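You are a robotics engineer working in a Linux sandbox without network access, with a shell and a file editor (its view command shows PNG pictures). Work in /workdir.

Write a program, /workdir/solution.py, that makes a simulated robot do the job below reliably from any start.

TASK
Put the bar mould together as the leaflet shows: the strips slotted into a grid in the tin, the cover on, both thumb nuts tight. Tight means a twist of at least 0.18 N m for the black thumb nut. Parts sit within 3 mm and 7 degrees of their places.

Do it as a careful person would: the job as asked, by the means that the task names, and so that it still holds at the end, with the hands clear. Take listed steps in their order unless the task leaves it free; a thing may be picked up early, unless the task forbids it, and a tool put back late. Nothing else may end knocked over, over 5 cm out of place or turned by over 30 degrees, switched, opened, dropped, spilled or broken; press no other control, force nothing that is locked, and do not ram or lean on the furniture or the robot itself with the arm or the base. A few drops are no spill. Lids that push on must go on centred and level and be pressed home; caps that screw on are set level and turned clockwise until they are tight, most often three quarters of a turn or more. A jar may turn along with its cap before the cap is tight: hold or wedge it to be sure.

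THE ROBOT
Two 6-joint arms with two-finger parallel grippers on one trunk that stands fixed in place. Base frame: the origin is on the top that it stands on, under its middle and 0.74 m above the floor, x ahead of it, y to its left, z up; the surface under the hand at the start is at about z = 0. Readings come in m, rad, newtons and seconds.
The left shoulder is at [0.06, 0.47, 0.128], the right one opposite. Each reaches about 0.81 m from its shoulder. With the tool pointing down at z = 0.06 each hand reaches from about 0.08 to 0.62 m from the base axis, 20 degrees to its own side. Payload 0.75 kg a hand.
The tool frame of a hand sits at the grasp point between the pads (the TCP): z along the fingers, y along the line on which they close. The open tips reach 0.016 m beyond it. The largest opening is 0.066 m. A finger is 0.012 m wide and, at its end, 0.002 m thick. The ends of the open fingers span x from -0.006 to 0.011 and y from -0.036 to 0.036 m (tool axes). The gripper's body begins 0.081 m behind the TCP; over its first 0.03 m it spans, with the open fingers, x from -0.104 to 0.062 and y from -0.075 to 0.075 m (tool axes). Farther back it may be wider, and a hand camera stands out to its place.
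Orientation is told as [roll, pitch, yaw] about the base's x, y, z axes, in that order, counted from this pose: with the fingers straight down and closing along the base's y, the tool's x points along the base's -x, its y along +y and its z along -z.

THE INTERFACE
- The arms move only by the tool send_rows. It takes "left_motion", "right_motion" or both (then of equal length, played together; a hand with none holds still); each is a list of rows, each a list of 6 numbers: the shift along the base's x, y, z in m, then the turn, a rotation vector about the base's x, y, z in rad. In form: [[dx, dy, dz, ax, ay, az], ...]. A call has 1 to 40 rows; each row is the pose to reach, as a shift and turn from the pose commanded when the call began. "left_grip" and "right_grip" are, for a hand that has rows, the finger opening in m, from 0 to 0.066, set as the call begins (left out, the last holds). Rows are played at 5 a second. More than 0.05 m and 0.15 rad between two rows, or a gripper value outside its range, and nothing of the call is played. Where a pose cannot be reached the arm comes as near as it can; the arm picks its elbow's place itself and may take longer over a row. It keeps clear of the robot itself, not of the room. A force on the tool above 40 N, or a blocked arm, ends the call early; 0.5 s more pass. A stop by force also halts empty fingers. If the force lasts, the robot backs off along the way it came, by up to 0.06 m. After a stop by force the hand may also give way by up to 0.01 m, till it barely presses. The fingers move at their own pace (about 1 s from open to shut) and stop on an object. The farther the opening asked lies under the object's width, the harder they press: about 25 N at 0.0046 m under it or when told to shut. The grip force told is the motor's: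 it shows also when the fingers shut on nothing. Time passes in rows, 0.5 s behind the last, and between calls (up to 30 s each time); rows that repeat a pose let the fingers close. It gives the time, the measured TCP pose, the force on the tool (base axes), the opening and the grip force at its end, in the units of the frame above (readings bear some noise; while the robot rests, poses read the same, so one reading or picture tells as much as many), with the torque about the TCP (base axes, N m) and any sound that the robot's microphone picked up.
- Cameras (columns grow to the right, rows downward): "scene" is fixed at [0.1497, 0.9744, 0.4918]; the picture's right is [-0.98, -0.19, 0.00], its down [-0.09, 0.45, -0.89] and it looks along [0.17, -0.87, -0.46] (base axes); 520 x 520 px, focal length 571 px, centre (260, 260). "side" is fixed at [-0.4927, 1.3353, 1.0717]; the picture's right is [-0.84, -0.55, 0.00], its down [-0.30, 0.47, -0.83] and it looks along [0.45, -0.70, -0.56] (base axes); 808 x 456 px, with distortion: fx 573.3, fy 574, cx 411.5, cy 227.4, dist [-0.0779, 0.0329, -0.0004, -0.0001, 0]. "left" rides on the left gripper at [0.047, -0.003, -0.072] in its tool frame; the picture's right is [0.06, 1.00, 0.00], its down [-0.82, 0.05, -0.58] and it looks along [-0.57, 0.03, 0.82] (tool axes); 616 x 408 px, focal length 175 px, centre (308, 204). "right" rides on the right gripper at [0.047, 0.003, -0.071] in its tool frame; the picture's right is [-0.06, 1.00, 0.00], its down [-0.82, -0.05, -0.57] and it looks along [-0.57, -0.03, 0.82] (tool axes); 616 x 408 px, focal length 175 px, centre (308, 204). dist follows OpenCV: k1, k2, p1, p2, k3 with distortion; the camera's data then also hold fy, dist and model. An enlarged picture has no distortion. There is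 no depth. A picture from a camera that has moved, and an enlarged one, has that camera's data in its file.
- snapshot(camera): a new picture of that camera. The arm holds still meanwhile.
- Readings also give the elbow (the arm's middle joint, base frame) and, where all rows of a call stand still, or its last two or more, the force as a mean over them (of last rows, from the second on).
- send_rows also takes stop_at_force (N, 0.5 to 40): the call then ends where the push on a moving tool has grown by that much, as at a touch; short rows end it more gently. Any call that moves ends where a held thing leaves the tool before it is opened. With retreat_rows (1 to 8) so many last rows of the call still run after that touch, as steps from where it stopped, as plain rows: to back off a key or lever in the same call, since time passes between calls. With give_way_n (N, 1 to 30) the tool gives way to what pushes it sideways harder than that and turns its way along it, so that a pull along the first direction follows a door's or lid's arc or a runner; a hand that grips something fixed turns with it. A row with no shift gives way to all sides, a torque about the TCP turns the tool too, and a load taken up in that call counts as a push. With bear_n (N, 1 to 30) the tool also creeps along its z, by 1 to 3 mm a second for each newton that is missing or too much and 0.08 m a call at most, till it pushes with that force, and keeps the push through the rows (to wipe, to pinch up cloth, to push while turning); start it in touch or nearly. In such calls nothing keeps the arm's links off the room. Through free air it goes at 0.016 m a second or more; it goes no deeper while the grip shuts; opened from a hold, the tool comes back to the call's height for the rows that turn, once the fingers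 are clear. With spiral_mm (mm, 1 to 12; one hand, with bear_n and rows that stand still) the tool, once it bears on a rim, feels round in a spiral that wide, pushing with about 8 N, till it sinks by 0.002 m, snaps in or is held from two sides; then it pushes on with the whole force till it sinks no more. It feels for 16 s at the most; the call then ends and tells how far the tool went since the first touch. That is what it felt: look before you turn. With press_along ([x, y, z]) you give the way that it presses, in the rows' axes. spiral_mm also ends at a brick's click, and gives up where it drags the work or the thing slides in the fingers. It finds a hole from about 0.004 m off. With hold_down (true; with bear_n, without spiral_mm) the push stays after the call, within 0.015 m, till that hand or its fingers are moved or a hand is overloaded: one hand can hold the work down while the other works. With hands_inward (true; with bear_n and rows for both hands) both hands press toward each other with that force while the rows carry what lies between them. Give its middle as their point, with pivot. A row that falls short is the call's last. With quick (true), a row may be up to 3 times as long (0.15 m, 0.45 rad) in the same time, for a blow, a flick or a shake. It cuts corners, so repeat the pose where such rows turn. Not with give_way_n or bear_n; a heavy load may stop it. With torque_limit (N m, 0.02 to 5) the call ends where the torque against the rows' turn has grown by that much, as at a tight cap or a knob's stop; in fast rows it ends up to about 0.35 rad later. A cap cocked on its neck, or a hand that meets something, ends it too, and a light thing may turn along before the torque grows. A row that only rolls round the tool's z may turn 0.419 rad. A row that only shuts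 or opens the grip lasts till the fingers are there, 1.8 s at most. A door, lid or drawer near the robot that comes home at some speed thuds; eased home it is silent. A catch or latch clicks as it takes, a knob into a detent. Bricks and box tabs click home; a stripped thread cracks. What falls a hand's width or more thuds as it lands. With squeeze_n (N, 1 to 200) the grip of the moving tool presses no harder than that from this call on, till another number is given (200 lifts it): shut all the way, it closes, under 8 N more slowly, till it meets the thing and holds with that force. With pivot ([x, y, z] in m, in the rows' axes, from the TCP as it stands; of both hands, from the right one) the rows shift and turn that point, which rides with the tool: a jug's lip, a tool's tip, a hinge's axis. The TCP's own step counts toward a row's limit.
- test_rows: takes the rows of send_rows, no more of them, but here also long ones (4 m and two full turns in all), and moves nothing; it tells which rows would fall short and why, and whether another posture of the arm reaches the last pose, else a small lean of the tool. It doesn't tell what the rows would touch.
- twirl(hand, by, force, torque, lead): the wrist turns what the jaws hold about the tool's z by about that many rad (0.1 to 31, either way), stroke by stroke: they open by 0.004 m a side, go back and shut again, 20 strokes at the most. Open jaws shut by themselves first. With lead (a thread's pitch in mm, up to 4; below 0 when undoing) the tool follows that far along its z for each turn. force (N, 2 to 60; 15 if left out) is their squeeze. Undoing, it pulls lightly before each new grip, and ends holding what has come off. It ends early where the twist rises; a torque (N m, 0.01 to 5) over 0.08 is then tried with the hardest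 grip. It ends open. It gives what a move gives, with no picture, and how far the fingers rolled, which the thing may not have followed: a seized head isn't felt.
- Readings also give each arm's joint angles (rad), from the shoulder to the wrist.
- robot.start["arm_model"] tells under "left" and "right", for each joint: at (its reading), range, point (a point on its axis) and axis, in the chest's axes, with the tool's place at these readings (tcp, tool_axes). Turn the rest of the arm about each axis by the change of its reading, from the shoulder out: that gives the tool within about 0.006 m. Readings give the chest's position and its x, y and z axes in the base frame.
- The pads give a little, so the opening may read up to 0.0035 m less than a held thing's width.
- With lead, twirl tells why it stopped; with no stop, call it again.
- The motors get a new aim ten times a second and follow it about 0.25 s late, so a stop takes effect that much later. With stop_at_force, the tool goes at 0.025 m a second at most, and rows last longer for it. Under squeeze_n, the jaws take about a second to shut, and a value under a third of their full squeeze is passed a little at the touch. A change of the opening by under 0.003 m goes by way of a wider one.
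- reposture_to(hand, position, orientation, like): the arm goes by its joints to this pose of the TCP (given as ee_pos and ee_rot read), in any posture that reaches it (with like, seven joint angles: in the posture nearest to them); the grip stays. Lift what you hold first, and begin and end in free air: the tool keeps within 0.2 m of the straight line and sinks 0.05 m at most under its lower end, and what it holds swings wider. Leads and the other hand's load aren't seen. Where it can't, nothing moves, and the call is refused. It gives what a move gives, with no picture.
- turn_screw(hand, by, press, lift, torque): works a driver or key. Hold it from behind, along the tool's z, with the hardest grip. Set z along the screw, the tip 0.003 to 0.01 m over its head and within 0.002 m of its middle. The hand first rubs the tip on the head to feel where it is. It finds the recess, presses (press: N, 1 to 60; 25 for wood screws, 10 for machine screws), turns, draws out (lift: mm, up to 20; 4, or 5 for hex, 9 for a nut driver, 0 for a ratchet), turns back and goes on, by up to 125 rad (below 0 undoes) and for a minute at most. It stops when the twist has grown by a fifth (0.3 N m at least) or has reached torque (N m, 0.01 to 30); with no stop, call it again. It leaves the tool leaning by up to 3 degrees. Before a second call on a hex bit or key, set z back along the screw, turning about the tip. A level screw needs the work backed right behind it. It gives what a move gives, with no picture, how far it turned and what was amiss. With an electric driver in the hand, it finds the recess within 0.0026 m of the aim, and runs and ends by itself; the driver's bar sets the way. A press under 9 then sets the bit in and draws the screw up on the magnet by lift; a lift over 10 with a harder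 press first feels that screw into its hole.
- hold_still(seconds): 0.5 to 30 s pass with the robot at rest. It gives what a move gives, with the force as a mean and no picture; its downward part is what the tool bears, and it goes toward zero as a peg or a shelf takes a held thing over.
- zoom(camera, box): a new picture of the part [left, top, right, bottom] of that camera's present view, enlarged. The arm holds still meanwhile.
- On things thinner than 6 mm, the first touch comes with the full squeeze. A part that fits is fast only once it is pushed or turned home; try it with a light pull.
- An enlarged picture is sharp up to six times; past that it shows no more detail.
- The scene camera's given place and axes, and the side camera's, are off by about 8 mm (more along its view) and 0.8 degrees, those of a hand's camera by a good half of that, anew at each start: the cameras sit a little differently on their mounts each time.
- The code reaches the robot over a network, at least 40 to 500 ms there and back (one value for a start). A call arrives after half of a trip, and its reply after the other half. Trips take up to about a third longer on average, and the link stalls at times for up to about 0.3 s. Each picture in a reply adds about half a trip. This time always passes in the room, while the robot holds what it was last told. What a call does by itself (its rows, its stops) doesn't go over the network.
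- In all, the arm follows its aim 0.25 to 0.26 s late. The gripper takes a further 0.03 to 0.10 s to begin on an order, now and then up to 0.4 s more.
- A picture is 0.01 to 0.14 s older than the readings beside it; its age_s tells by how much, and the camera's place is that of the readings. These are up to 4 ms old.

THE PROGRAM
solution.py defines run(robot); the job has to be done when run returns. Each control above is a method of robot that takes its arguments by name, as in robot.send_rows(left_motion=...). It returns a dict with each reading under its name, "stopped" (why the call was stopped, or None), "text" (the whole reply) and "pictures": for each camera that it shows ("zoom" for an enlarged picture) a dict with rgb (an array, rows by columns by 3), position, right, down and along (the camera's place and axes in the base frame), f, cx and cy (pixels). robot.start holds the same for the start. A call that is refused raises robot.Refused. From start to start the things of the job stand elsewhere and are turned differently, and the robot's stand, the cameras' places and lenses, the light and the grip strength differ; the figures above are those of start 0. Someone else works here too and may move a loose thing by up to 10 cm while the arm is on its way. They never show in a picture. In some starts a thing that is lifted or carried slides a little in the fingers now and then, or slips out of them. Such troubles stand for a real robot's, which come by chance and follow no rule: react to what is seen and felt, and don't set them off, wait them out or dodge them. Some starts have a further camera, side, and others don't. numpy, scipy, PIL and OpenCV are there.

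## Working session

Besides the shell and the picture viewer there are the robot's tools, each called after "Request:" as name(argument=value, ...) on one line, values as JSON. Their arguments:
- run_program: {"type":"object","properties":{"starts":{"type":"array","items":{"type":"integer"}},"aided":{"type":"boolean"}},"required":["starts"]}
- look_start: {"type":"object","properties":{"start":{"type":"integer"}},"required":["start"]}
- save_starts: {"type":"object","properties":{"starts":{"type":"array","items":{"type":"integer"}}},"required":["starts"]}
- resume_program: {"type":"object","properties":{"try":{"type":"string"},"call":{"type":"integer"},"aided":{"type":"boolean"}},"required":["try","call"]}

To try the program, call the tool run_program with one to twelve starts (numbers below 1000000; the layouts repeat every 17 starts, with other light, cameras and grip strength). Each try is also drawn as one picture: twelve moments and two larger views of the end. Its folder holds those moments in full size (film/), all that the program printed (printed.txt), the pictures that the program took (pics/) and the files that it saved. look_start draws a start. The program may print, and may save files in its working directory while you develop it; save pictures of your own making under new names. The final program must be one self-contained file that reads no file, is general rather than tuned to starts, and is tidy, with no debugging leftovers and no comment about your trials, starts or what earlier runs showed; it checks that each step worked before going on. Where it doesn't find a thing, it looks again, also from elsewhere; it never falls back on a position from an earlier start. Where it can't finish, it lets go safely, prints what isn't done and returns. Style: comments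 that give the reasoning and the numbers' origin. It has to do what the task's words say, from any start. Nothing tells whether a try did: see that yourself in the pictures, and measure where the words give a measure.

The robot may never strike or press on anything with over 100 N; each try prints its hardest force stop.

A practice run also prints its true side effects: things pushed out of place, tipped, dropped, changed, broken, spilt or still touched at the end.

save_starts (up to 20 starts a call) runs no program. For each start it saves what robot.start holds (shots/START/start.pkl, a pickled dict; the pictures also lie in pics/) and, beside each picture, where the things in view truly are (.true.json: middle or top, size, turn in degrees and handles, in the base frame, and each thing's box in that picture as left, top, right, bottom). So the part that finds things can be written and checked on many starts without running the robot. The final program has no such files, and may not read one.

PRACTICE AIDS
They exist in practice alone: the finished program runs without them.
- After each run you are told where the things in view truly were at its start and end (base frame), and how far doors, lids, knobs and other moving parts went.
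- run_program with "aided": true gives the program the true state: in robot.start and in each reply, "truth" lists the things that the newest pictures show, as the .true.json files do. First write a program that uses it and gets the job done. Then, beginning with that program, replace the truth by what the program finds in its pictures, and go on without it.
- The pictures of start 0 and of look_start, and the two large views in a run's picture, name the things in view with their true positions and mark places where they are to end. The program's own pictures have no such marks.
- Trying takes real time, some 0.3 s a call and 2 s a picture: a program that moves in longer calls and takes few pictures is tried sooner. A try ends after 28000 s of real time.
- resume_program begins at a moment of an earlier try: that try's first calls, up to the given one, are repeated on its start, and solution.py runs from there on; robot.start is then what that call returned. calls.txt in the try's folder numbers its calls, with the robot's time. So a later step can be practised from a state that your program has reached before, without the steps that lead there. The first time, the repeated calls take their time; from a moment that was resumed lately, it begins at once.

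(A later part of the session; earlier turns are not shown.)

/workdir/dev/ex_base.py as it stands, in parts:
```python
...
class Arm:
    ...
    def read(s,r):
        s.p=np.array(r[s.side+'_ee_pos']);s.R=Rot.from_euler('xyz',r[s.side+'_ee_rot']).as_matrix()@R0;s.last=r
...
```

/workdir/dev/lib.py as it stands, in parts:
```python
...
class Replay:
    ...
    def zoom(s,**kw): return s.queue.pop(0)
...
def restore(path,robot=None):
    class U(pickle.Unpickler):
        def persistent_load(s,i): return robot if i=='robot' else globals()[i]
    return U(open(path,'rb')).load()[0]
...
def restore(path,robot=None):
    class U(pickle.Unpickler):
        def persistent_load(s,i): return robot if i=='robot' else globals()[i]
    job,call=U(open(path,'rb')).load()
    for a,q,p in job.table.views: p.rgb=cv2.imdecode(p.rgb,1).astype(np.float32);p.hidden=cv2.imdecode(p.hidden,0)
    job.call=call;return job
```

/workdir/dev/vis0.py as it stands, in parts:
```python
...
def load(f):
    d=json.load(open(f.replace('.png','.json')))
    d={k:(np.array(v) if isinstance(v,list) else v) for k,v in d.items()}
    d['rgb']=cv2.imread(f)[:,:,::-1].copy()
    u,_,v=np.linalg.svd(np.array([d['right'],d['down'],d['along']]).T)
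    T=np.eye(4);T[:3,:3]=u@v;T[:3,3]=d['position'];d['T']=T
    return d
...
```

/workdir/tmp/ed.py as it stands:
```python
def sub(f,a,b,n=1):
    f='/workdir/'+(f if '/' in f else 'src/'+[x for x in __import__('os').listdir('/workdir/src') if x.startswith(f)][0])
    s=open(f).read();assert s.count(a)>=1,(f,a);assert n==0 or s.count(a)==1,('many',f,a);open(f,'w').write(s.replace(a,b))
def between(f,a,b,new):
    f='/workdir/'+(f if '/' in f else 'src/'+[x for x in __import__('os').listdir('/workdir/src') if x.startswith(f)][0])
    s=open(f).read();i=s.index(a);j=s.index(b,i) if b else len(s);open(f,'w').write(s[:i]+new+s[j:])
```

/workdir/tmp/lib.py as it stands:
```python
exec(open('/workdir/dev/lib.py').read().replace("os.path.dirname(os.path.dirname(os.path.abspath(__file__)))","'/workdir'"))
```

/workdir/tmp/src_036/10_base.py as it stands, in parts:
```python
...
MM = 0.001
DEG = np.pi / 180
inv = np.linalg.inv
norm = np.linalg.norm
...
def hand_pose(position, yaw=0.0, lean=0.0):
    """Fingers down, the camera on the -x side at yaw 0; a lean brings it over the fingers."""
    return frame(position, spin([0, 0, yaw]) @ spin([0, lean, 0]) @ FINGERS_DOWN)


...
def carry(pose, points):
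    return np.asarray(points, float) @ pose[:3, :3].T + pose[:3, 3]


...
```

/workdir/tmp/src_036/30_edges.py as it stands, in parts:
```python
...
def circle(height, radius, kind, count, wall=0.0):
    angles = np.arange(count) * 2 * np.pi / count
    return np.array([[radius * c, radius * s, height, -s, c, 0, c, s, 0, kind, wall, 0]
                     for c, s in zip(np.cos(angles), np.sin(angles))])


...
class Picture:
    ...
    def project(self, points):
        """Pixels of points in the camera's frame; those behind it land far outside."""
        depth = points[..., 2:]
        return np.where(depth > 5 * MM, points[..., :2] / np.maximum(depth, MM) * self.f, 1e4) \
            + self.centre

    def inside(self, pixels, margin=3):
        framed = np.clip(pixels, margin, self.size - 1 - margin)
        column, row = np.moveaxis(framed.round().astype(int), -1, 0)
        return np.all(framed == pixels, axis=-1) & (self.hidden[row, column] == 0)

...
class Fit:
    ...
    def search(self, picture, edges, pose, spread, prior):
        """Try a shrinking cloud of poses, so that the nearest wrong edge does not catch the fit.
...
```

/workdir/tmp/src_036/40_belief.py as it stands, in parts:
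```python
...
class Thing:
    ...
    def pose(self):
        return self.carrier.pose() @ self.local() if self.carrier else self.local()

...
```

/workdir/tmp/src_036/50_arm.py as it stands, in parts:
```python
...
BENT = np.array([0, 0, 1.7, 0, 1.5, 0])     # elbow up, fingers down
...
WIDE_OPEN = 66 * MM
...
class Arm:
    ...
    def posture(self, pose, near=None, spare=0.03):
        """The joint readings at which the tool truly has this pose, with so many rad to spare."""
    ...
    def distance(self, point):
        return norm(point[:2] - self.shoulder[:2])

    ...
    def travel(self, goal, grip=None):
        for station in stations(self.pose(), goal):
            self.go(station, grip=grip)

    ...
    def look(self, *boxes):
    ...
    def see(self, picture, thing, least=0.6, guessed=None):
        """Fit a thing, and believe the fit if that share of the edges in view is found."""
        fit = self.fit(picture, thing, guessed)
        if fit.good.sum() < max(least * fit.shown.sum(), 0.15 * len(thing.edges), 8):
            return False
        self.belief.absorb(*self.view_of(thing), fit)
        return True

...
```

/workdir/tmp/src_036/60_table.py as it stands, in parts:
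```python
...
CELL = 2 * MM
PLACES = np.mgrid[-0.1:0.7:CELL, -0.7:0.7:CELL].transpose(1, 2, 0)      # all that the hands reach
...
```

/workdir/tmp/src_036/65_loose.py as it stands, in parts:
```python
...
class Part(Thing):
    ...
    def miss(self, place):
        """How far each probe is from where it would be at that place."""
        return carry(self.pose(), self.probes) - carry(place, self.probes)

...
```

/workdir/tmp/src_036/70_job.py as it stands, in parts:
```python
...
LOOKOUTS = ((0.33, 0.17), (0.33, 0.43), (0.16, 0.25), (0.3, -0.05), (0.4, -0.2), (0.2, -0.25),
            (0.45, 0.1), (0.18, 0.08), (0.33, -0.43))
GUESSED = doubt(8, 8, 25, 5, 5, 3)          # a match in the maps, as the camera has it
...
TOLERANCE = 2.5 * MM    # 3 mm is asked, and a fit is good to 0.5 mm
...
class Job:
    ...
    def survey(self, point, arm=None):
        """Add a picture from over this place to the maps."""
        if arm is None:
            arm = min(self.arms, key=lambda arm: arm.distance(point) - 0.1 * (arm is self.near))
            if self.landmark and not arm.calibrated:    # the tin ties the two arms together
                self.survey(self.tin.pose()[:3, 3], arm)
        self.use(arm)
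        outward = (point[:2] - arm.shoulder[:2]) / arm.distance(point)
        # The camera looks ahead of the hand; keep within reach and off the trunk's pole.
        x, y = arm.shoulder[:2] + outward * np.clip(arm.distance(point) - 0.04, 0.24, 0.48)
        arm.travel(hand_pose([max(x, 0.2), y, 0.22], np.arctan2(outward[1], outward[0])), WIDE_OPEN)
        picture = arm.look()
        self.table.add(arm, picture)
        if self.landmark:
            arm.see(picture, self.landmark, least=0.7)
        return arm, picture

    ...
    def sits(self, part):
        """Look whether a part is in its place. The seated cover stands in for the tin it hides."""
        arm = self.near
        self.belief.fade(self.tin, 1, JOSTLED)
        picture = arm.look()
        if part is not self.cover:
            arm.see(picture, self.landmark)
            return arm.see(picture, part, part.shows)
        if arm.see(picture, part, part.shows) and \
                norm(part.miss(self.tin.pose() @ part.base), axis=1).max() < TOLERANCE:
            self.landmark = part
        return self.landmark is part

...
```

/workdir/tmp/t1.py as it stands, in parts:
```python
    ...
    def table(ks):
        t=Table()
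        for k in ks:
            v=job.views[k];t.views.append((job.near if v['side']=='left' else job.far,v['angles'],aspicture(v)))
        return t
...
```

```bash
cd /workdir && cat dev/lib.py tmp/ed.py; ls shots | head -50; cat dev/reach.py
```

```text
"""dev: load src/*.py into one namespace"""
import glob,sys,os,pickle,json
_root=os.path.dirname(os.path.dirname(os.path.abspath(__file__)))
for _f in sorted(glob.glob(_root+'/src/*.py')):
    exec(compile(open(_f).read(),_f,'exec'),globals())
np.set_printoptions(precision=4,suppress=True,linewidth=170)
def loadpic(f):
    d=json.load(open(f.replace('.png','.json')))
    d={k:(np.array(v) if isinstance(v,list) else v) for k,v in d.items()}
    d['rgb']=cv2.imread(f)[:,:,::-1].copy();d['file']=f
    return d
def loadrun(d):
    """log entries with rgb put back"""
    L=pickle.load(open(d+'/log.pkl','rb'))
    files=sorted(f for f in glob.glob(d+'/pics/*.png') if not f.split('/')[-1].startswith('000_'))
    for c,p in L[0][2]['pictures'].items(): p['rgb']=cv2.imread(d+'/pics/000_%s.png'%c)[:,:,::-1].copy()
    k=0
    for n,kw,r in L[1:]:
        for c,p in r.get('pictures',{}).items():
            p['rgb']=cv2.imread(files[k])[:,:,::-1].copy();p['file']=files[k];k+=1
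    return L
def overlay(picture,items,sc=1,gamma=1.0):
    """items: (edges, pose in camera, good or None)"""
    im=(np.clip(picture.rgb/255,0,1)**gamma*255).astype(np.uint8)
    if sc!=1: im=cv2.resize(im,None,fx=sc,fy=sc,interpolation=cv2.INTER_CUBIC if sc>1 else cv2.INTER_AREA)
    for E,T,good in items:
        px=picture.project(carry(T,outline(E,inv(T)[:3,3])[:,:3]))
        for i,u in enumerate(px):
            if abs(u).max()<4000:
                c=(255,255,0) if good is None else (0,255,0) if good[i] else (255,0,0)
                cv2.circle(im,tuple(int(x) for x in((u+.5)*sc-.5)*16),16,c,-1,cv2.LINE_AA,4)
    return im
def tile(ims,out,cols=2):
    ims=list(ims);h=max(i.shape[0] for i in ims);w=max(i.shape[1] for i in ims)
    ims=[np.pad(i,((0,h-i.shape[0]),(0,w-i.shape[1]),(0,0))) for i in ims]
    while len(ims)%cols: ims.append(ims[0]*0)
    cv2.imwrite(out,np.vstack([np.hstack(ims[i:i+cols]) for i in range(0,len(ims),cols)])[:,:,::-1])
class Replay:
    """serves logged pictures"""
    def __init__(s,L): s.start=L[0][2];s.L=L;s.queue=[]
    def zoom(s,**kw): return s.queue.pop(0)
    snapshot=zoom
def truth_pose(t):
    return upright(t['centre'],t['yaw']*DEG)
def restore(path,robot=None):
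    class U(pickle.Unpickler):
        def persistent_load(s,i): return robot if i=='robot' else globals()[i]
    return U(open(path,'rb')).load()[0]
def aspicture(v):
    p=Picture.__new__(Picture);p.rgb=v['rgb'].astype(np.float32);p.hidden=v['hidden'].copy();p.f=v['f'];p.centre=v['centre'];p.size=np.array(p.rgb.shape[1::-1]);return p
def restore(path,robot=None):
    class U(pickle.Unpickler):
        def persistent_load(s,i): return robot if i=='robot' else globals()[i]
    job,call=U(open(path,'rb')).load()
    for a,q,p in job.table.views: p.rgb=cv2.imdecode(p.rgb,1).astype(np.float32);p.hidden=cv2.imdecode(p.hidden,0)
    job.call=call;return job
def sub(f,a,b,n=1):
    f='/workdir/'+(f if '/' in f else 'src/'+[x for x in __import__('os').listdir('/workdir/src') if x.startswith(f)][0])
    s=open(f).read();assert s.count(a)>=1,(f,a);assert n==0 or s.count(a)==1,('many',f,a);open(f,'w').write(s.replace(a,b))
def between(f,a,b,new):
    f='/workdir/'+(f if '/' in f else 'src/'+[x for x in __import__('os').listdir('/workdir/src') if x.startswith(f)][0])
    s=open(f).read();i=s.index(a);j=s.index(b,i) if b else len(s);open(f,'w').write(s[:i]+new+s[j:])
0
1
10
11
12
13
14
15
16
2
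3
4
5
6
7
8
9
def experiment(robot):
    job=restore(robot,'/workdir/runs/028_start317/ck_thumb_nut_2.pkl')
    for a in job.arms: a.take(robot.start)
    arm=job.near;arm.unfold()
    nut=job.nuts[1]
    import re
    for pos in ([0.122,0.377],[0.13,0.363],[0.18,0.47],[0.06,0.35]):
        nut.put(upright(pos+[0]),ON_TABLE)
        out=np.arctan2(pos[1]-.47,pos[0]-.06)
        print(pos,'dist %.3f'%arm.distance(np.array(pos)))
        for lean in (20,30,40,50,60,70):
            res=''
            for yaw in (-30,0,30):
                g=hand_pose([0,0,10*MM],out+yaw*DEG,lean*DEG)@frame([0,0,6*MM-FINGERTIP])
                P=nut.pose()@g
                way=[hand_pose([.06+.28*np.cos(out),.47+.28*np.sin(out),.2],out)]+[P@frame([0,0,-b]) for b in (0.12,0.09,0.06,0.04,0.03,0.02,0.01,0)]
                t=robot.test_rows(left_motion=[gap(arm.command,w).tolist() for w in way])['text']
                if lean==40 and yaw==0: print(t[:500])
                res+=' %-22s'%(re.findall(r'rows? [\d, \-to]+',t)[:1]+re.findall(r'short by ([\d.]+)',t)[-1:])
            print(lean,res)
```

```bash
cd /workdir && cat > tmp/cov.py <<'E'
exec(open('/workdir/tmp/lib.py').read())
job=restore('/workdir/runs/037_start515/ck_thumb_nut_2.pkl')
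import copy
def stand_old(arm,point):
    outward = (point[:2] - arm.shoulder[:2]) / arm.distance(point)
    x, y = arm.shoulder[:2] + outward * np.clip(arm.distance(point) - 0.04, 0.24, 0.48)
    return hand_pose([max(x, 0.2), y, 0.22], np.arctan2(outward[1], outward[0]))
pic={a.side:p for a,q,p in job.table.views}
pic.setdefault('right',pic['left'])
def cover(arm,pose):
    cam=pose@arm.mount;p=pic[arm.side]
    pts=np.c_[PLACES.reshape(-1,2),np.full(PLACES[...,0].size,0.01)]
    ok=p.inside(p.project(carry(inv(cam),pts)))&(norm(pts[:,:2]-cam[:2,3],axis=1)<cam[2,3]-0.01)
    ok=ok.reshape(PLACES.shape[:2])
    return ndimage.distance_transform_edt(ok)*CELL
def draw(stand,looks,out):
    best=np.zeros(PLACES.shape[:2]);im=np.zeros(PLACES.shape[:2]+(3,),np.uint8)
    cs=[]
    for l in looks:
        l=np.array(l);arm=min(job.arms,key=lambda a:a.distance(l)-0.1*(a is job.arms[0]))
        P=stand(arm,l);c=cover(arm,P);best=np.maximum(best,c);cs.append((c,l,P))
    im[best>0]=(90,60,60);im[best>0.024]=(120,120,60);im[best>0.04]=(70,140,70)
    im=cv2.resize(im,None,fx=2,fy=2,interpolation=0)
    px=lambda p:tuple(int(v) for v in ((np.array(p[:2])-PLACES[0,0])/CELL*2)[::-1])
    for c,l,P in cs:
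        cn,_=cv2.findContours(cv2.resize((c>0.024).astype(np.uint8),None,fx=2,fy=2,interpolation=0),0,1);cv2.drawContours(im,cn,-1,(200,200,200),1)
        cv2.drawMarker(im,px(l),(255,255,0));cv2.circle(im,px(P[:3,3]),4,(0,255,255),-1)
    for a in job.arms:
        for r in (0.125,0.64): cv2.circle(im,px(a.shoulder),int(r/CELL*2),(255,0,255),1)
    cv2.circle(im,px([0,0]),50,(255,0,255),1)
    for s in range(17):
        T=json.load(open(glob.glob('/workdir/shots/%d/**/*scene.true.json'%s,recursive=True)[0]))
        for f in glob.glob('/workdir/shots/%d/**/*.true.json'%s,recursive=True):
            T=json.load(open(f));T=T if isinstance(T,list) else T.get('things',T)
            for t in T:
                if 'thumb' in t['name']: cv2.circle(im,px(t.get('centre',t.get('middle'))),8,(255,80,80),-1)
    cv2.imwrite(out,im[::-1,::-1,::-1])
if __name__=='__main__': draw(stand_old,LOOKOUTS,'/workdir/tmp/a.png')
E
python3 tmp/cov.py
```

```text
<string>:54: DeprecationWarning: Pickle, copy, and deepcopy support will be removed from itertools in Python 3.14.
```

View /workdir/tmp/a.png

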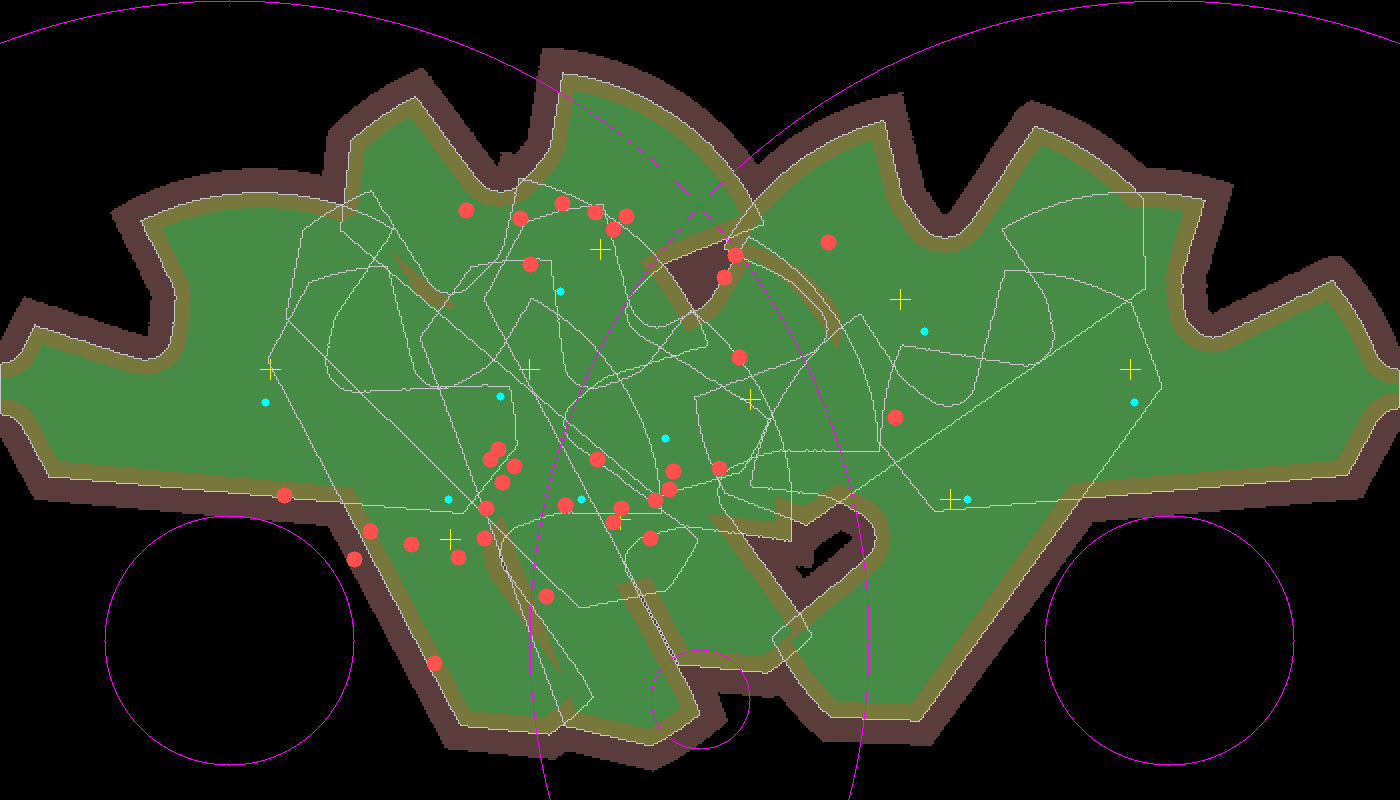

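```bash
cd /workdir && cat > tmp/cov2.py <<'E'
__name__='x'
exec(open('/workdir/tmp/cov.py').read())
def stand(arm,point):
    outward = (point[:2] - arm.shoulder[:2]) / arm.distance(point)
    wanted=arm.distance(point) - 0.04
    x, y = arm.shoulder[:2] + outward * np.clip(wanted, 0.24, 0.48)
    return hand_pose([max(x, 0.2), y, 0.22], np.arctan2(outward[1], outward[0]),max(0.24-wanted,0)/0.29)
L=LOOKOUTS+((0.2,0.39),(0.17,-0.12),(0.48,0.25))
draw(stand,L,'/workdir/tmp/a.png')
E
python3 tmp/cov2.py 2>&1 | grep -v Deprec
```

```text
(no output)
```

View /workdir/tmp/a.png

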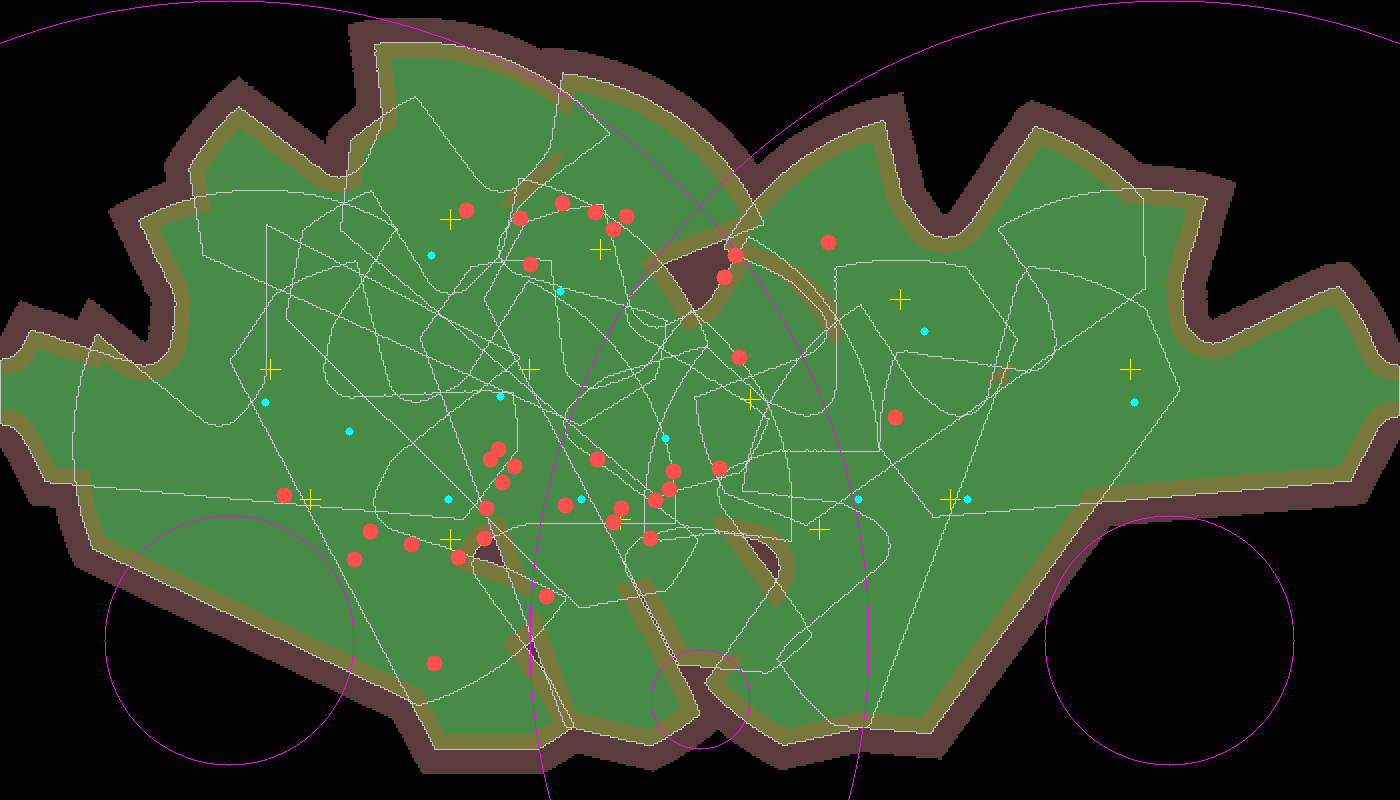

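```bash
cd /workdir && cat >> tmp/cov2.py <<'E'
arm=job.arms[0];print(arm.chain.range)
for d in (0.3,0.26,0.22,0.18,0.15,0.12,0.08):
  for ang in (0,-45,-80):
    p=arm.shoulder[:2]+d*np.array([np.cos(ang*DEG),np.sin(ang*DEG)])
    P=stand(arm,p)
    try: print(d,ang,arm.posture(P,BENT,spare=-1).round(2))
    except Trouble as t: print(d,ang,t)
E
python3 tmp/cov2.py 2>&1 | grep -v Deprec
```

```text
[[-3.0543  3.0543]
 [-1.8151  1.2217]
 [ 0.0349  3.1067]
 [-3.0543  3.0543]
 [-1.8326  2.1991]
 [-3.0543  3.0543]]
0.3 0 [-0.01 -0.33  1.94 -0.01  1.56 -0.04]
0.3 -45 [ 0.78 -0.33  1.94 -0.01  1.56 -0.04]
0.3 -80 [ 1.06 -0.23  1.84 -0.01  1.55 -0.37]
0.26 0 [-0.01 -0.35  1.96 -0.01  1.63 -0.04]
0.26 -45 [ 0.78 -0.35  1.96 -0.01  1.63 -0.04]
0.26 -80 [ 1.05 -0.24  1.86 -0.03  1.61 -0.39]
0.22 0 [-0.01 -0.26  1.89 -0.01  1.74 -0.04]
0.22 -45 [ 0.78 -0.26  1.89 -0.01  1.74 -0.04]
0.22 -80 [ 1.08 -0.16  1.79 -0.07  1.73 -0.36]
0.18 0 [-0.01 -0.17  1.83 -0.01  1.86 -0.04]
0.18 -45 [ 0.78 -0.17  1.83 -0.01  1.86 -0.04]
0.18 -80 [ 1.1  -0.07  1.72 -0.11  1.85 -0.34]
0.15 0 [-0.01 -0.11  1.79 -0.01  1.94 -0.04]
0.15 -45 [ 0.78 -0.11  1.79 -0.01  1.94 -0.04]
0.15 -80 [ 1.12 -0.01  1.68 -0.13  1.93 -0.33]
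0.12 0 [-0.01 -0.05  1.75 -0.01  2.01 -0.04]
0.12 -45 [ 0.78 -0.05  1.75 -0.01  2.02 -0.04]
0.12 -80 [ 1.13  0.05  1.63 -0.16  2.02 -0.33]
0.08 0 [-0.01  0.03  1.71 -0.01  2.11 -0.04]
0.08 -45 [ 0.78  0.03  1.71 -0.01  2.12 -0.04]
0.08 -80 [ 1.14  0.13  1.59 -0.19  2.12 -0.33]
```

```bash
cd /workdir && python3 - <<'E'
exec(open('tmp/ed.py').read())
sub('70','''            (0.45, 0.1), (0.18, 0.08), (0.33, -0.43))''','''            (0.45, 0.1), (0.18, 0.08), (0.2, 0.39), (0.48, 0.25), (0.17, -0.12), (0.33, -0.43))''')
between('70','        # The camera looks ahead of the hand;','        picture = arm.look()\n        self.table.add','''        # The camera looks ahead of the hand. That stays within reach and off the mast, and leans
        # so that the camera, 0.29 m up, also sees a place that lies nearer to the shoulder.
        wanted = arm.distance(point) - 0.04
        x, y = arm.shoulder[:2] + outward * np.clip(wanted, 0.24, 0.48)
        yaw, lean = np.arctan2(outward[1], outward[0]), np.clip((0.24 - wanted) / 0.29, 0, 20 * DEG)
        arm.travel(hand_pose([max(x, 0.2), y, 0.22], yaw, lean), WIDE_OPEN)
''')
between('70','        if arm.see(picture, part, part.shows) and \\','        return self.landmark is part','''        # It only gets down to the rim with the studs in its holes, so its height tells most.
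        if arm.see(picture, part, part.shows) and \\
                np.all(np.abs(part.miss(self.tin.pose() @ part.base)) < [5 * MM, 5 * MM, TOLERANCE]):
            self.landmark = part
''')
E
awk 'length>100' src/*.py; cat runs/036_start519/printed.txt; head -c 1500 runs/036_start519/calls.txt; wc -l runs/036_start519/calls.txt; ls runs/036_start519 runs/036_start519/pics | head -20
```

```text
                np.all(np.abs(part.miss(self.tin.pose() @ part.base)) < [5 * MM, 5 * MM, TOLERANCE]):
strip 1 is in its place
strip 2 is in its place
strip 3 is in its place
strip 4 is in its place
strip 5 is in its place
strip 6 is in its place
strip 7 is in its place
strip 8 is in its place
Trouble: the cover is not where it was
the cover is in its place
thumb nut 1 is in its place
Trouble: thumb nut 2 does not go in
thumb nut 2 is in its place
thumb nut 1 is tight
thumb nut 2 is tight
1 1.5 s reposture_to
2 3.1 s reposture_to
3 7.3 s send_rows
4 7.9 s zoom
5 10.9 s send_rows
6 11.4 s zoom
7 16.8 s send_rows
8 17.4 s zoom
9 23.1 s send_rows
10 23.8 s zoom
11 31.8 s send_rows
12 32.3 s zoom
13 38.2 s send_rows
14 38.8 s zoom
15 46.3 s test_rows
16 47.3 s test_rows
17 51.7 s send_rows
18 52.2 s zoom
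19 55.0 s send_rows
20 55.6 s zoom
21 58.7 s send_rows
22 59.2 s zoom
23 61.3 s send_rows
24 63.3 s send_rows
25 65.2 s send_rows
26 65.7 s zoom
27 70.1 s send_rows
28 71.8 s send_rows
29 72.5 s zoom
30 74.6 s send_rows
31 76.3 s send_rows
32 78.2 s send_rows
33 79.8 s send_rows
34 81.9 s send_rows
35 83.8 s send_rows
36 85.8 s send_rows
37 86.4 s zoom
38 89.3 s send_rows
39 91.7 s send_rows
40 93.8 s send_rows
41 95.2 s send_rows
42 97.3 s send_rows
43 98.9 s send_rows
44 99.5 s zoom
45 102.3 s send_rows
46 103.4 s test_rows
47 104.1 s test_rows
48 107.9 s send_rows
49 108.6 s zoom
50 111.5 s send_rows
51 112.0 s zoom
52 115.4 s send_rows
53 116.0 s zoom
54 118.2 s send_rows
55 120.2 s send_rows
56 122.3 s send_rows
57 122.8 s zoom
58 127.2 s send_rows
59 128.9 s send_rows
60 129.4 s zoom
61 131.4 s send_rows
62 133.2 s send_rows
63 135.1 s send_rows
64 136.8 s send_rows
65 139.0 s send_rows
66 139.6 s zoom
67 142.3 s send_rows
68 144.3 s send_rows
69 146.8 s send_rows
70 149.1 s send_rows
71 151.1 s send_rows
72 152.8 s send_rows
73 153.3 s zoom
74 156.2 s send_rows
75 157.3 s test_rows
76 158.1 s test_rows
77 161.8 s send_rows
78 162.5 s zoom
79 165.4 s send_ro673 runs/036_start519/calls.txt
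runs/036_start519:
calls.txt
film
film.png
pics
printed.txt
solution.py

runs/036_start519/pics:
000_left.json
000_left.png
000_right.json
000_right.png
000_scene.json
000_scene.png
000_side.json
000_side.png
005_zoom.json
005_zoom.png
007_zoom.json
```

```bash
cd /workdir && python3 - <<'E'
exec(open('tmp/ed.py').read())
between('70','        # It only gets down to the rim','        return self.landmark is part','''        # It only gets down to the rim with the studs in its holes, so its height tells most.
        if arm.see(picture, part, part.shows):
            off = np.abs(part.miss(self.tin.pose() @ part.base))
            if np.all(off < np.array([2, 2, 1]) * TOLERANCE):
                self.landmark = part
''')
E
cat > tmp/camz.py <<'E'
import sys,glob,json
d=sys.argv[1];a,b=int(sys.argv[2]),int(sys.argv[3])
for f in sorted(glob.glob(d+'/pics/*zoom.json')):
    n=int(f.split('/')[-1].split('_')[0])
    if a<=n<=b:
        j=json.load(open(f));print(n,[round(x,3) for x in j['position']],[round(x,2) for x in j['along']],end=' | ')
E
python3 tmp/camz.py runs/036_start519 380 580
```

```text
389 [0.358, 0.177, 0.161] [0.07, -0.58, -0.81] | 395 [0.359, 0.177, 0.211] [0.07, -0.58, -0.81] | 397 [0.195, 0.179, 0.292] [0.3, -0.5, -0.81] | 403 [0.211, 0.14, 0.175] [0.35, -0.48, -0.8] | 405 [0.211, 0.14, 0.117] [0.34, -0.48, -0.81] | 407 [0.211, 0.14, 0.088] [0.33, -0.48, -0.81] | 411 [0.21, 0.142, 0.195] [0.34, -0.48, -0.81] | 414 [0.316, 0.241, 0.176] [0.61, 0.04, -0.79] | 420 [0.314, 0.242, 0.147] [0.61, 0.05, -0.79] | 426 [0.314, 0.241, 0.207] [0.62, 0.05, -0.78] | 428 [0.197, 0.176, 0.293] [0.31, -0.51, -0.8] | 430 [0.375, 0.17, 0.293] [0.47, -0.37, -0.8] | 435 [0.482, 0.093, 0.185] [-0.23, -0.12, -0.97] | 437 [0.483, 0.092, 0.128] [-0.22, -0.12, -0.97] | 439 [0.486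, 0.092, 0.107] [-0.22, -0.12, -0.97] | 444 [0.483, 0.096, 0.211] [-0.22, -0.13, -0.97] | 447 [0.384, 0.016, 0.199] [-0.24, -0.0, -0.97] | 457 [0.391, 0.014, 0.163] [-0.3, 0.02, -0.95] | 461 [0.395, 0.011, 0.19] [-0.34, 0.03, -0.94] | 476 [0.396, 0.012, 0.164] [-0.36, 0.04, -0.93] | 480 [0.399, 0.011, 0.186] [-0.4, 0.05, -0.92] | 490 [0.397, 0.012, 0.161] [-0.38, 0.05, -0.92] | 494 [0.403, 0.01, 0.188] [-0.4, 0.05, -0.91] | 505 [0.405, 0.009, 0.16] [-0.42, 0.07, -0.91] | 511 [0.509, 0.1, 0.133] [-0.41, -0.16, -0.9] | 521 [0.51, 0.1, 0.108] [-0.43, -0.17, -0.89] | 537 [0.505, 0.098, 0.112] [-0.38, -0.15, -0.91] | 543 [0.375, 0.166, 0.294] [0.46, -0.35, -0.82] | 545 [0.374, 0.169, 0.292] [0.47, -0.35, -0.81] | 551 [0.486, 0.091, 0.189] [-0.25, -0.06, -0.97] | 553 [0.486, 0.089, 0.131] [-0.25, -0.06, -0.97] | 555 [0.486, 0.089, 0.102] [-0.25, -0.06, -0.97] | 559 [0.483, 0.088, 0.21] [-0.25, -0.06, -0.97] | 562 [0.377, 0.02, 0.19] [-0.24, -0.07, -0.97] | 572 [0.381, 0.021, 0.16] [-0.27, -0.06, -0.96] | 577 [0.381, 0.02, 0.211] [-0.28, -0.05, -0.96] | 
```

```bash
cd /workdir && python3 - <<'E'
import cv2,numpy as np
ims=[]
for n in (437,439,444,447,457,461,476,490,505,559,562,572):
    im=cv2.imread('runs/036_start519/pics/%03d_zoom.png'%n);h,w=im.shape[:2]
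    im=im[int(h*.2):int(h*.9),int(w*.25):int(w*.75)];im=cv2.resize(im,(400,370));cv2.putText(im,str(n),(5,25),0,0.8,(0,255,255),2);ims.append(im)
cv2.imwrite('tmp/a.png',np.vstack([np.hstack(ims[i:i+4]) for i in (0,4,8)]))
E
```

```text
(no output)
```

View /workdir/tmp/a.png

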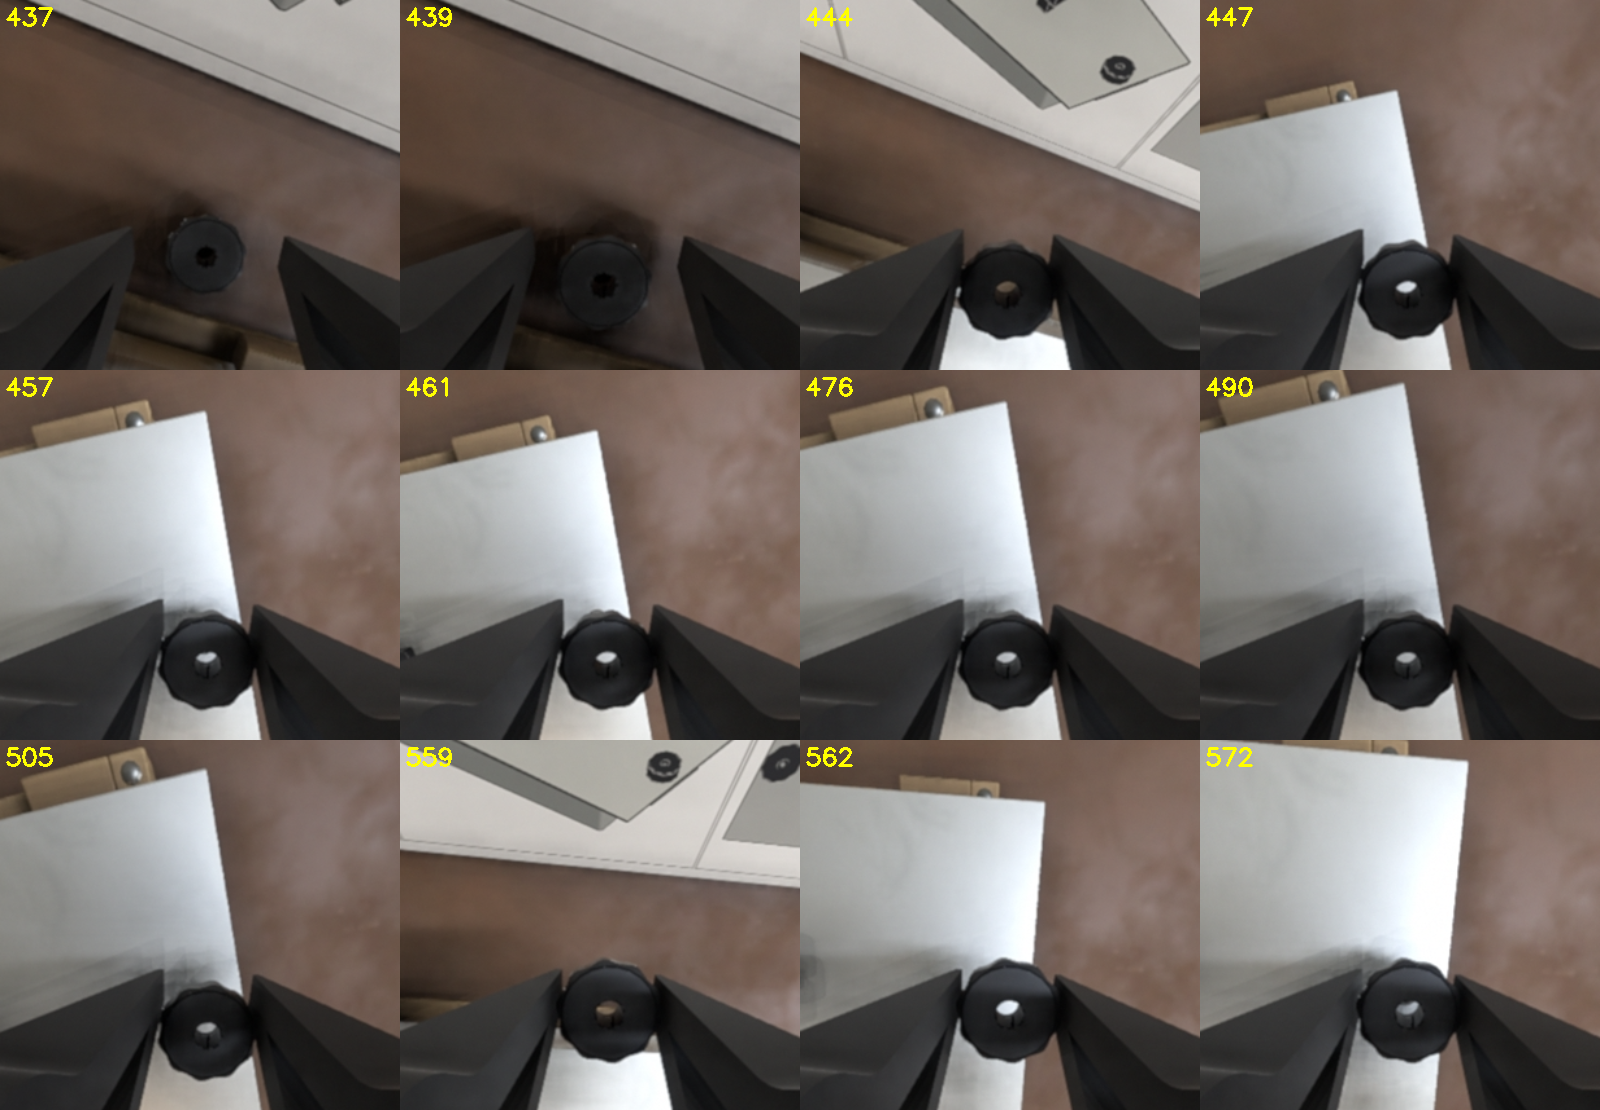

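```bash
cd /workdir && python3 - <<'E'
import glob,re,numpy as np
rows=[]
for f in sorted(glob.glob('runs/0[23]*/trace.txt')):
    seq=[]
    for l in open(f):
        if '>>> pick thumb' in l:
            if seq: rows.append((f,seq))
            seq=[]
        if 'see' in l and 'thumb nut' in l and 'HELD' in l:
            st=np.array(re.search(r' st \[([^\]]*)\]',l).group(1).split(),float)
            m=re.search(r'tilt (\d+)/([\d.]+)',l)
            seq.append((' OK ' in l,round(np.hypot(st[3],st[4])/17.45,1),round(st[2],1),m and int(m.group(1)),m and float(m.group(2))))
    if seq: rows.append((f,seq))
print(len(rows))
mx=np.array([max(s[1] for s in seq) for f,seq in rows]);print(np.percentile(mx,[50,75,90,95,99]))
for f,seq in rows:
    if max(s[1] for s in seq)>3 or any(s[3] and s[3]>2 for s in seq): print(f[5:17],[(s[1],s[2],s[3]) if s[0] else 'x' for s in seq][:12])
E
```

```text
135
[ 1.8   2.8   5.06  6.96 13.41]
023_start208 [(np.float64(0.4), np.float64(-2.7), 1), (np.float64(3.3), np.float64(-2.9), 1), (np.float64(4.9), np.float64(-3.4), 4)]
023_start208 [(np.float64(1.4), np.float64(-0.4), 1), (np.float64(4.1), np.float64(-1.2), 2), (np.float64(5.3), np.float64(-1.9), 4)]
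024_start210 [(np.float64(0.3), np.float64(-0.6), 1), (np.float64(0.4), np.float64(-0.5), 0), (np.float64(1.2), np.float64(-0.5), 0), (np.float64(13.7), np.float64(1.3), 17), (np.float64(16.3), np.float64(1.7), 5)]
024_start211 [(np.float64(1.1), np.float64(0.6), 0), (np.float64(2.1), np.float64(0.2), 1), (np.float64(2.3), np.float64(0.3), 3), (np.float64(2.1), np.float64(0.2), 2), (np.float64(2.8), np.float64(0.2), 2)]
024_start215 [(np.float64(0.7), np.float64(-0.0), 0), (np.float64(4.5), np.float64(1.1), 0), (np.float64(6.0), np.float64(1.0), 5)]
024_start218 [(np.float64(0.7), np.float64(0.8), 1), (np.float64(1.2), np.float64(1.3), 2), (np.float64(1.5), np.float64(1.0), 3)]
025_start210 [(np.float64(0.1), np.float64(-0.2), 1), (np.float64(3.4), np.float64(-1.6), 2), (np.float64(3.7), np.float64(-1.5), 1)]
025_start228 [(np.float64(0.5), np.float64(-0.1), 0), (np.float64(1.7), np.float64(-0.6), 1), (np.float64(3.4), np.float64(-0.5), 2)]
025_start229 [(np.float64(0.4), np.float64(0.2), 1), (np.float64(0.2), np.float64(0.0), 1), (np.float64(0.8), np.float64(0.0), 1), 'x', 'x']
027_start213 [(np.float64(0.8), np.float64(-0.6), 1), (np.float64(1.9), np.float64(0.1), 1), (np.float64(3.7), np.float64(0.1), 2)]
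027_start220 [(np.float64(1.5), np.float64(0.2), 1), (np.float64(1.6), np.float64(0.2), 3), (np.float64(2.1), np.float64(-0.0), 2)]
027_start301 [(np.float64(2.5), np.float64(-0.6), 1), (np.float64(5.5), np.float64(-0.7), 3), (np.float64(7.6), np.float64(-1.4), 6)]
027_start304 [(np.float64(0.9), np.float64(0.0), 0), (np.float64(1.5), np.float64(-0.1), 1), (np.float64(3.3), np.float64(0.0), 2)]
027_start305 [(np.float64(0.1), np.float64(-0.1), 0), (np.float64(1.2), np.float64(-0.5), 0), (np.float64(4.1), np.float64(-0.3), 2)]
027_start306 [(np.float64(0.8), np.float64(-0.5), 1), (np.float64(1.3), np.float64(-0.7), 2), (np.float64(3.3), np.float64(-0.6), 2)]
028_start309 [(np.float64(1.4), np.float64(-0.3), 1), (np.float64(1.8), np.float64(-0.7), 3), (np.float64(2.2), np.float64(-0.4), 2)]
028_start310 [(np.float64(1.3), np.float64(-0.8), 1), (np.float64(3.5), np.float64(-1.6), 1), (np.float64(5.0), np.float64(-1.9), 4)]
028_start311 [(np.float64(1.2), np.float64(1.5), 0), (np.float64(4.1), np.float64(1.5), 1), (np.float64(6.7), np.float64(0.7), 4)]
028_start312 [(np.float64(0.4), np.float64(0.3), 1), (np.float64(0.1), np.float64(0.5), 1), (np.float64(3.1), np.float64(-1.8), 3)]
028_start313 [(np.float64(0.0), np.float64(-0.1), 1), (np.float64(0.9), np.float64(-0.0), 0), (np.float64(3.3), np.float64(-0.0), 1), (np.float64(1.8), np.float64(-0.1), 3), (np.float64(3.3), np.float64(-0.1), 2), (np.float64(1.7), np.float64(-0.2), 3), (np.float64(3.3), np.float64(-0.3), 2), (np.float64(1.8), np.float64(-0.3), 3), (np.float64(3.4), np.float64(-0.2), 2)]
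028_start315 [(np.float64(1.0), np.float64(-0.3), 1), (np.float64(4.7), np.float64(-0.1), 1), (np.float64(7.2), np.float64(-0.8), 4), (np.float64(7.2), np.float64(-0.9), 7), (np.float64(7.7), np.float64(-1.0), 7)]
028_start316 [(np.float64(1.1), np.float64(0.1), 1), (np.float64(4.5), np.float64(1.2), 1), (np.float64(6.9), np.float64(1.3), 4)]
033_start502 [(np.float64(0.1), np.float64(-0.6), None), (np.float64(3.5), np.float64(-0.9), None), (np.float64(5.5), np.float64(-1.4), None)]
033_start503 [(np.float64(1.5), np.float64(0.3), None), (np.float64(5.0), np.float64(0.9), None), (np.float64(7.1), np.float64(0.4), None)]
033_start504 [(np.float64(2.5), np.float64(0.5), None), (np.float64(3.0), np.float64(-0.0), None), (np.float64(4.3), np.float64(-0.2), None), (np.float64(5.3), np.float64(-0.5), None), (np.float64(5.9), np.float64(-0.7), None)]
033_start505 [(np.float64(0.5), np.float64(-0.8), None), (np.float64(1.5), np.float64(-0.8), None), (np.float64(2.5), np.float64(-1.2), None), (np.float64(3.2), np.float64(-1.4), None), (np.float64(6.4), np.float64(-1.9), None), (np.float64(6.5), np.float64(-1.9), None), (np.float64(17.7), np.float64(-3.0), None), (np.float64(20.4), np.float64(-2.7), None), (np.float64(21.3), np.float64(-2.6), None), (np.float64(21.4), np.float64(-2.2), None)]
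033_start506 [(np.float64(0.2), np.float64(0.3), None), (np.float64(1.3), np.float64(0.1), None), (np.float64(3.3), np.float64(0.1), None)]
033_start508 [(np.float64(0.9), np.float64(-0.2), None), (np.float64(2.3), np.float64(-2.4), None), (np.float64(3.5), np.float64(-2.3), None)]
033_start510 [(np.float64(0.5), np.float64(-0.7), None), (np.float64(0.9), np.float64(-1.0), None), (np.float64(3.7), np.float64(-0.7), None)]
033_start510 [(np.float64(2.3), np.float64(1.2), None), (np.float64(2.3), np.float64(0.1), None), (np.float64(4.6), np.float64(-0.5), None), (np.float64(5.1), np.float64(-0.6), None)]
035_start520 [(np.float64(2.3), np.float64(1.0), 1), (np.float64(5.6), np.float64(1.5), 2), (np.float64(7.3), np.float64(1.7), 5)]
035_start521 [(np.float64(0.7), np.float64(-0.3), 1), (np.float64(1.6), np.float64(-0.6), 1), (np.float64(3.7), np.float64(-0.7), 2)]
037_start515 [(np.float64(2.1), np.float64(0.0), 0), (np.float64(1.8), np.float64(-0.6), 2), (np.float64(3.5), np.float64(-1.0), 2)]
037_start519 [(np.float64(0.3), np.float64(-0.6), 0), (np.float64(4.1), np.float64(-2.7), 2), (np.float64(4.9), np.float64(-2.8), 2)]
037_start519 [(np.float64(0.5), np.float64(-1.0), 0), (np.float64(2.7), np.float64(-1.0), 1), (np.float64(3.8), np.float64(-1.1), 2), (np.float64(5.3), np.float64(-1.1), 4), (np.float64(6.7), np.float64(-1.3), 5), (np.float64(6.7), np.float64(-1.4), 6), (np.float64(7.6), np.float64(-1.6), 6), (np.float64(7.5), np.float64(-1.7), 7), (np.float64(7.5), np.float64(-1.7), 7), (np.float64(7.8), np.float64(-1.9), 7)]
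```

```bash
cd /workdir && for r in 024_start210 033_start505; do echo == $r; grep -E "thumb nut.*HELD|>>> (pick|let_go) thumb|TROUBLE|TEXT|STOPPED" runs/$r/trace.txt | sed -E 's/array//g; s/np.float64//g; s/ +/ /g; s/\[ /[/g; s/ \]/]/g; s/thumb //' | grep -v -i "torque" | cut -c1-170 | head -30; done
```

```text
== 024_start210
#280 TROUBLE strip 7 does not go in
#451 >>> pick nut 1 clock 722.6
#462 see l nut 1 OK 35/40 HELD tw [0.1 0.2 0.9 4.7 0.2 -0.] st [0.1 0.1 0.8 3.6 0.3 0.] TRUE-B [4.4 -0.6 -0.6] yaw 12.9 tilt 1/1.4
#465 see l nut 1 OK 30/39 HELD tw [-0.1 0.3 0.3 7.7 1.9 -0.] st [0. 0.3 1. 8.9 1.3 0.] TRUE-B [5.5 -2.7 -0.] yaw 12.6 tilt 1/0.5
#471 see l nut 1 OK 27/39 HELD tw [-0.2 -0.2 -0.3 14.7 -2.6 0.] st [-0.1 0.2 0.8 25.3 -0.8 -0.] TRUE-B [6.1 -2.6 0.5] yaw 13.4 tilt 1/0.9
#472 >>> let_go nut 1 the tin clock 758.4
#480 >>> pick nut 2 clock 767.8
#491 see l nut 2 OK 38/41 HELD tw [-0.2 0.1 -0.5 0.9 6.7 0.] st [-0.1 0. -0.6 1.1 4.4 0.] TRUE-B [3.6 -3.4 0.8] yaw -5.9 tilt 1/1.1
#494 see l nut 2 OK 41/41 HELD tw [0.1 0.1 0.1 -7.3 -4.8 -0.] st [-0.1 0.1 -0.5 -6.9 -0.3 -0.] TRUE-B [4.3 -3. -0.1] yaw -5.5 tilt 0/0.5
#508 see l nut 2 OK 39/41 HELD tw [-0.2 0.5 0.1 26.7 13.1 0.1] st [-0.2 0.5 -0.5 16.7 11.8 0.] TRUE-B [5.3 -3. -0.1] yaw -5.6 tilt 0/1.4
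#512 see l nut 2 OK 31/42 HELD tw [-0.9 1.9 1.8 198.8 110.7 0.6] st [-1.1 2.2 1.3 206.3 119.2 0.5] TRUE-B [4.4 -2.7 1.1] yaw -6.0 tilt 17/12.5
#520 see l nut 2 OK 34/41 HELD tw [-0.1 0.2 0.2 43. 18.2 0.2] st [-1.3 2.4 1.7 248.2 138.5 0.] TRUE-B [4.4 -2.8 -0.3] yaw -6.3 tilt 5/2.8
#521 >>> let_go nut 2 the tin clock 834.6
#614 TROUBLE nut 2 is not on its stud
#617 TROUBLE nut 2 is not on its stud
#619 TROUBLE nut 2 is not on its stud
#622 TROUBLE nut 2 is not on its stud
#625 TROUBLE nut 2 is not on its stud
#626 TROUBLE five attempts failed
== 033_start505
#357 >>> pick nut 1 clock 558.5
#368 see l nut 1 OK 39/39 HELD tw [0.3 -0. -0.5 14.9 5. -0.] st [0.2 0. -0.4 14.1 5. 0.] 
#371 see l nut 1 OK 38/39 HELD tw [0.1 -0.1 -0.2 0.8 -2.3 0.] st [0.3 -0. -0.6 15.2 4. 0.] 
#379 see l nut 1 OK 33/39 HELD tw [-0. 0.3 0.2 22.1 8.1 -0.] st [0.3 0.2 -0.4 34.2 10.5 0.] 
#380 >>> let_go nut 1 the tin clock 594.8
#388 >>> pick nut 2 clock 603.0
#399 see l nut 2 OK 20/38 HELD tw [-0.6 -0.1 -1. -0.3 -12.9 -0.] st [-0.5 -0.1 -0.8 0.1 -7.9 0.] 
#402 see l nut 2 OK 26/38 HELD tw [0.3 0.1 -0.1 -0.7 -22.7 0.] st [-0.3 -0.1 -0.8 -0.7 -25.4 -0.] 
#408 see l nut 2 OK 26/38 HELD tw [0.1 -0.1 -0.6 -2.9 -33.8 -0.] st [-0.2 -0.1 -1.2 -2.6 -44.3 -0.] 
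#412 see l nut 2 OK 26/38 HELD tw [0.1 0.1 -0.3 -4. -19.7 -0.] st [-0.1 -0. -1.4 -5.3 -55.9 -0.1] 
#430 see l nut 2 OK 27/39 HELD tw [0.3 -0.2 -0.7 -6.5 -70.5 -0.3] st [0.2 -0.1 -1.9 -9. -111. -0.3] 
#434 see l nut 2 OK 26/39 HELD tw [0.1 -0. 0. -2.2 -2. 0.] st [0.2 -0.1 -1.9 -10.3 -113.1 -0.4] 
#442 see l nut 2 OK 30/40 HELD tw [1.2 -0.1 -1.2 -5.5 -217.2 -2.3] st [1.4 -0.2 -3. -10. -308.5 -1.9] 
#447 see l nut 2 OK 28/39 HELD tw [0.5 -0.1 0.2 -14.9 -54.5 0.4] st [1.8 -0.2 -2.7 -19.7 -356.1 -3.2] 
#451 see l nut 2 OK 30/38 HELD tw [0.2 -0.1 0.1 -11.6 -17. 0.8] st [2. -0.3 -2.6 -26.7 -371. -4.] 
#469 see l nut 2 OK 26/39 HELD tw [-0.1 -0.1 0.4 -0.2 -0.1 0.] st [1.9 -0.3 -2.2 -26.1 -371.8 -3.9] 
#470 >>> let_go nut 2 the tin clock 728.5
```

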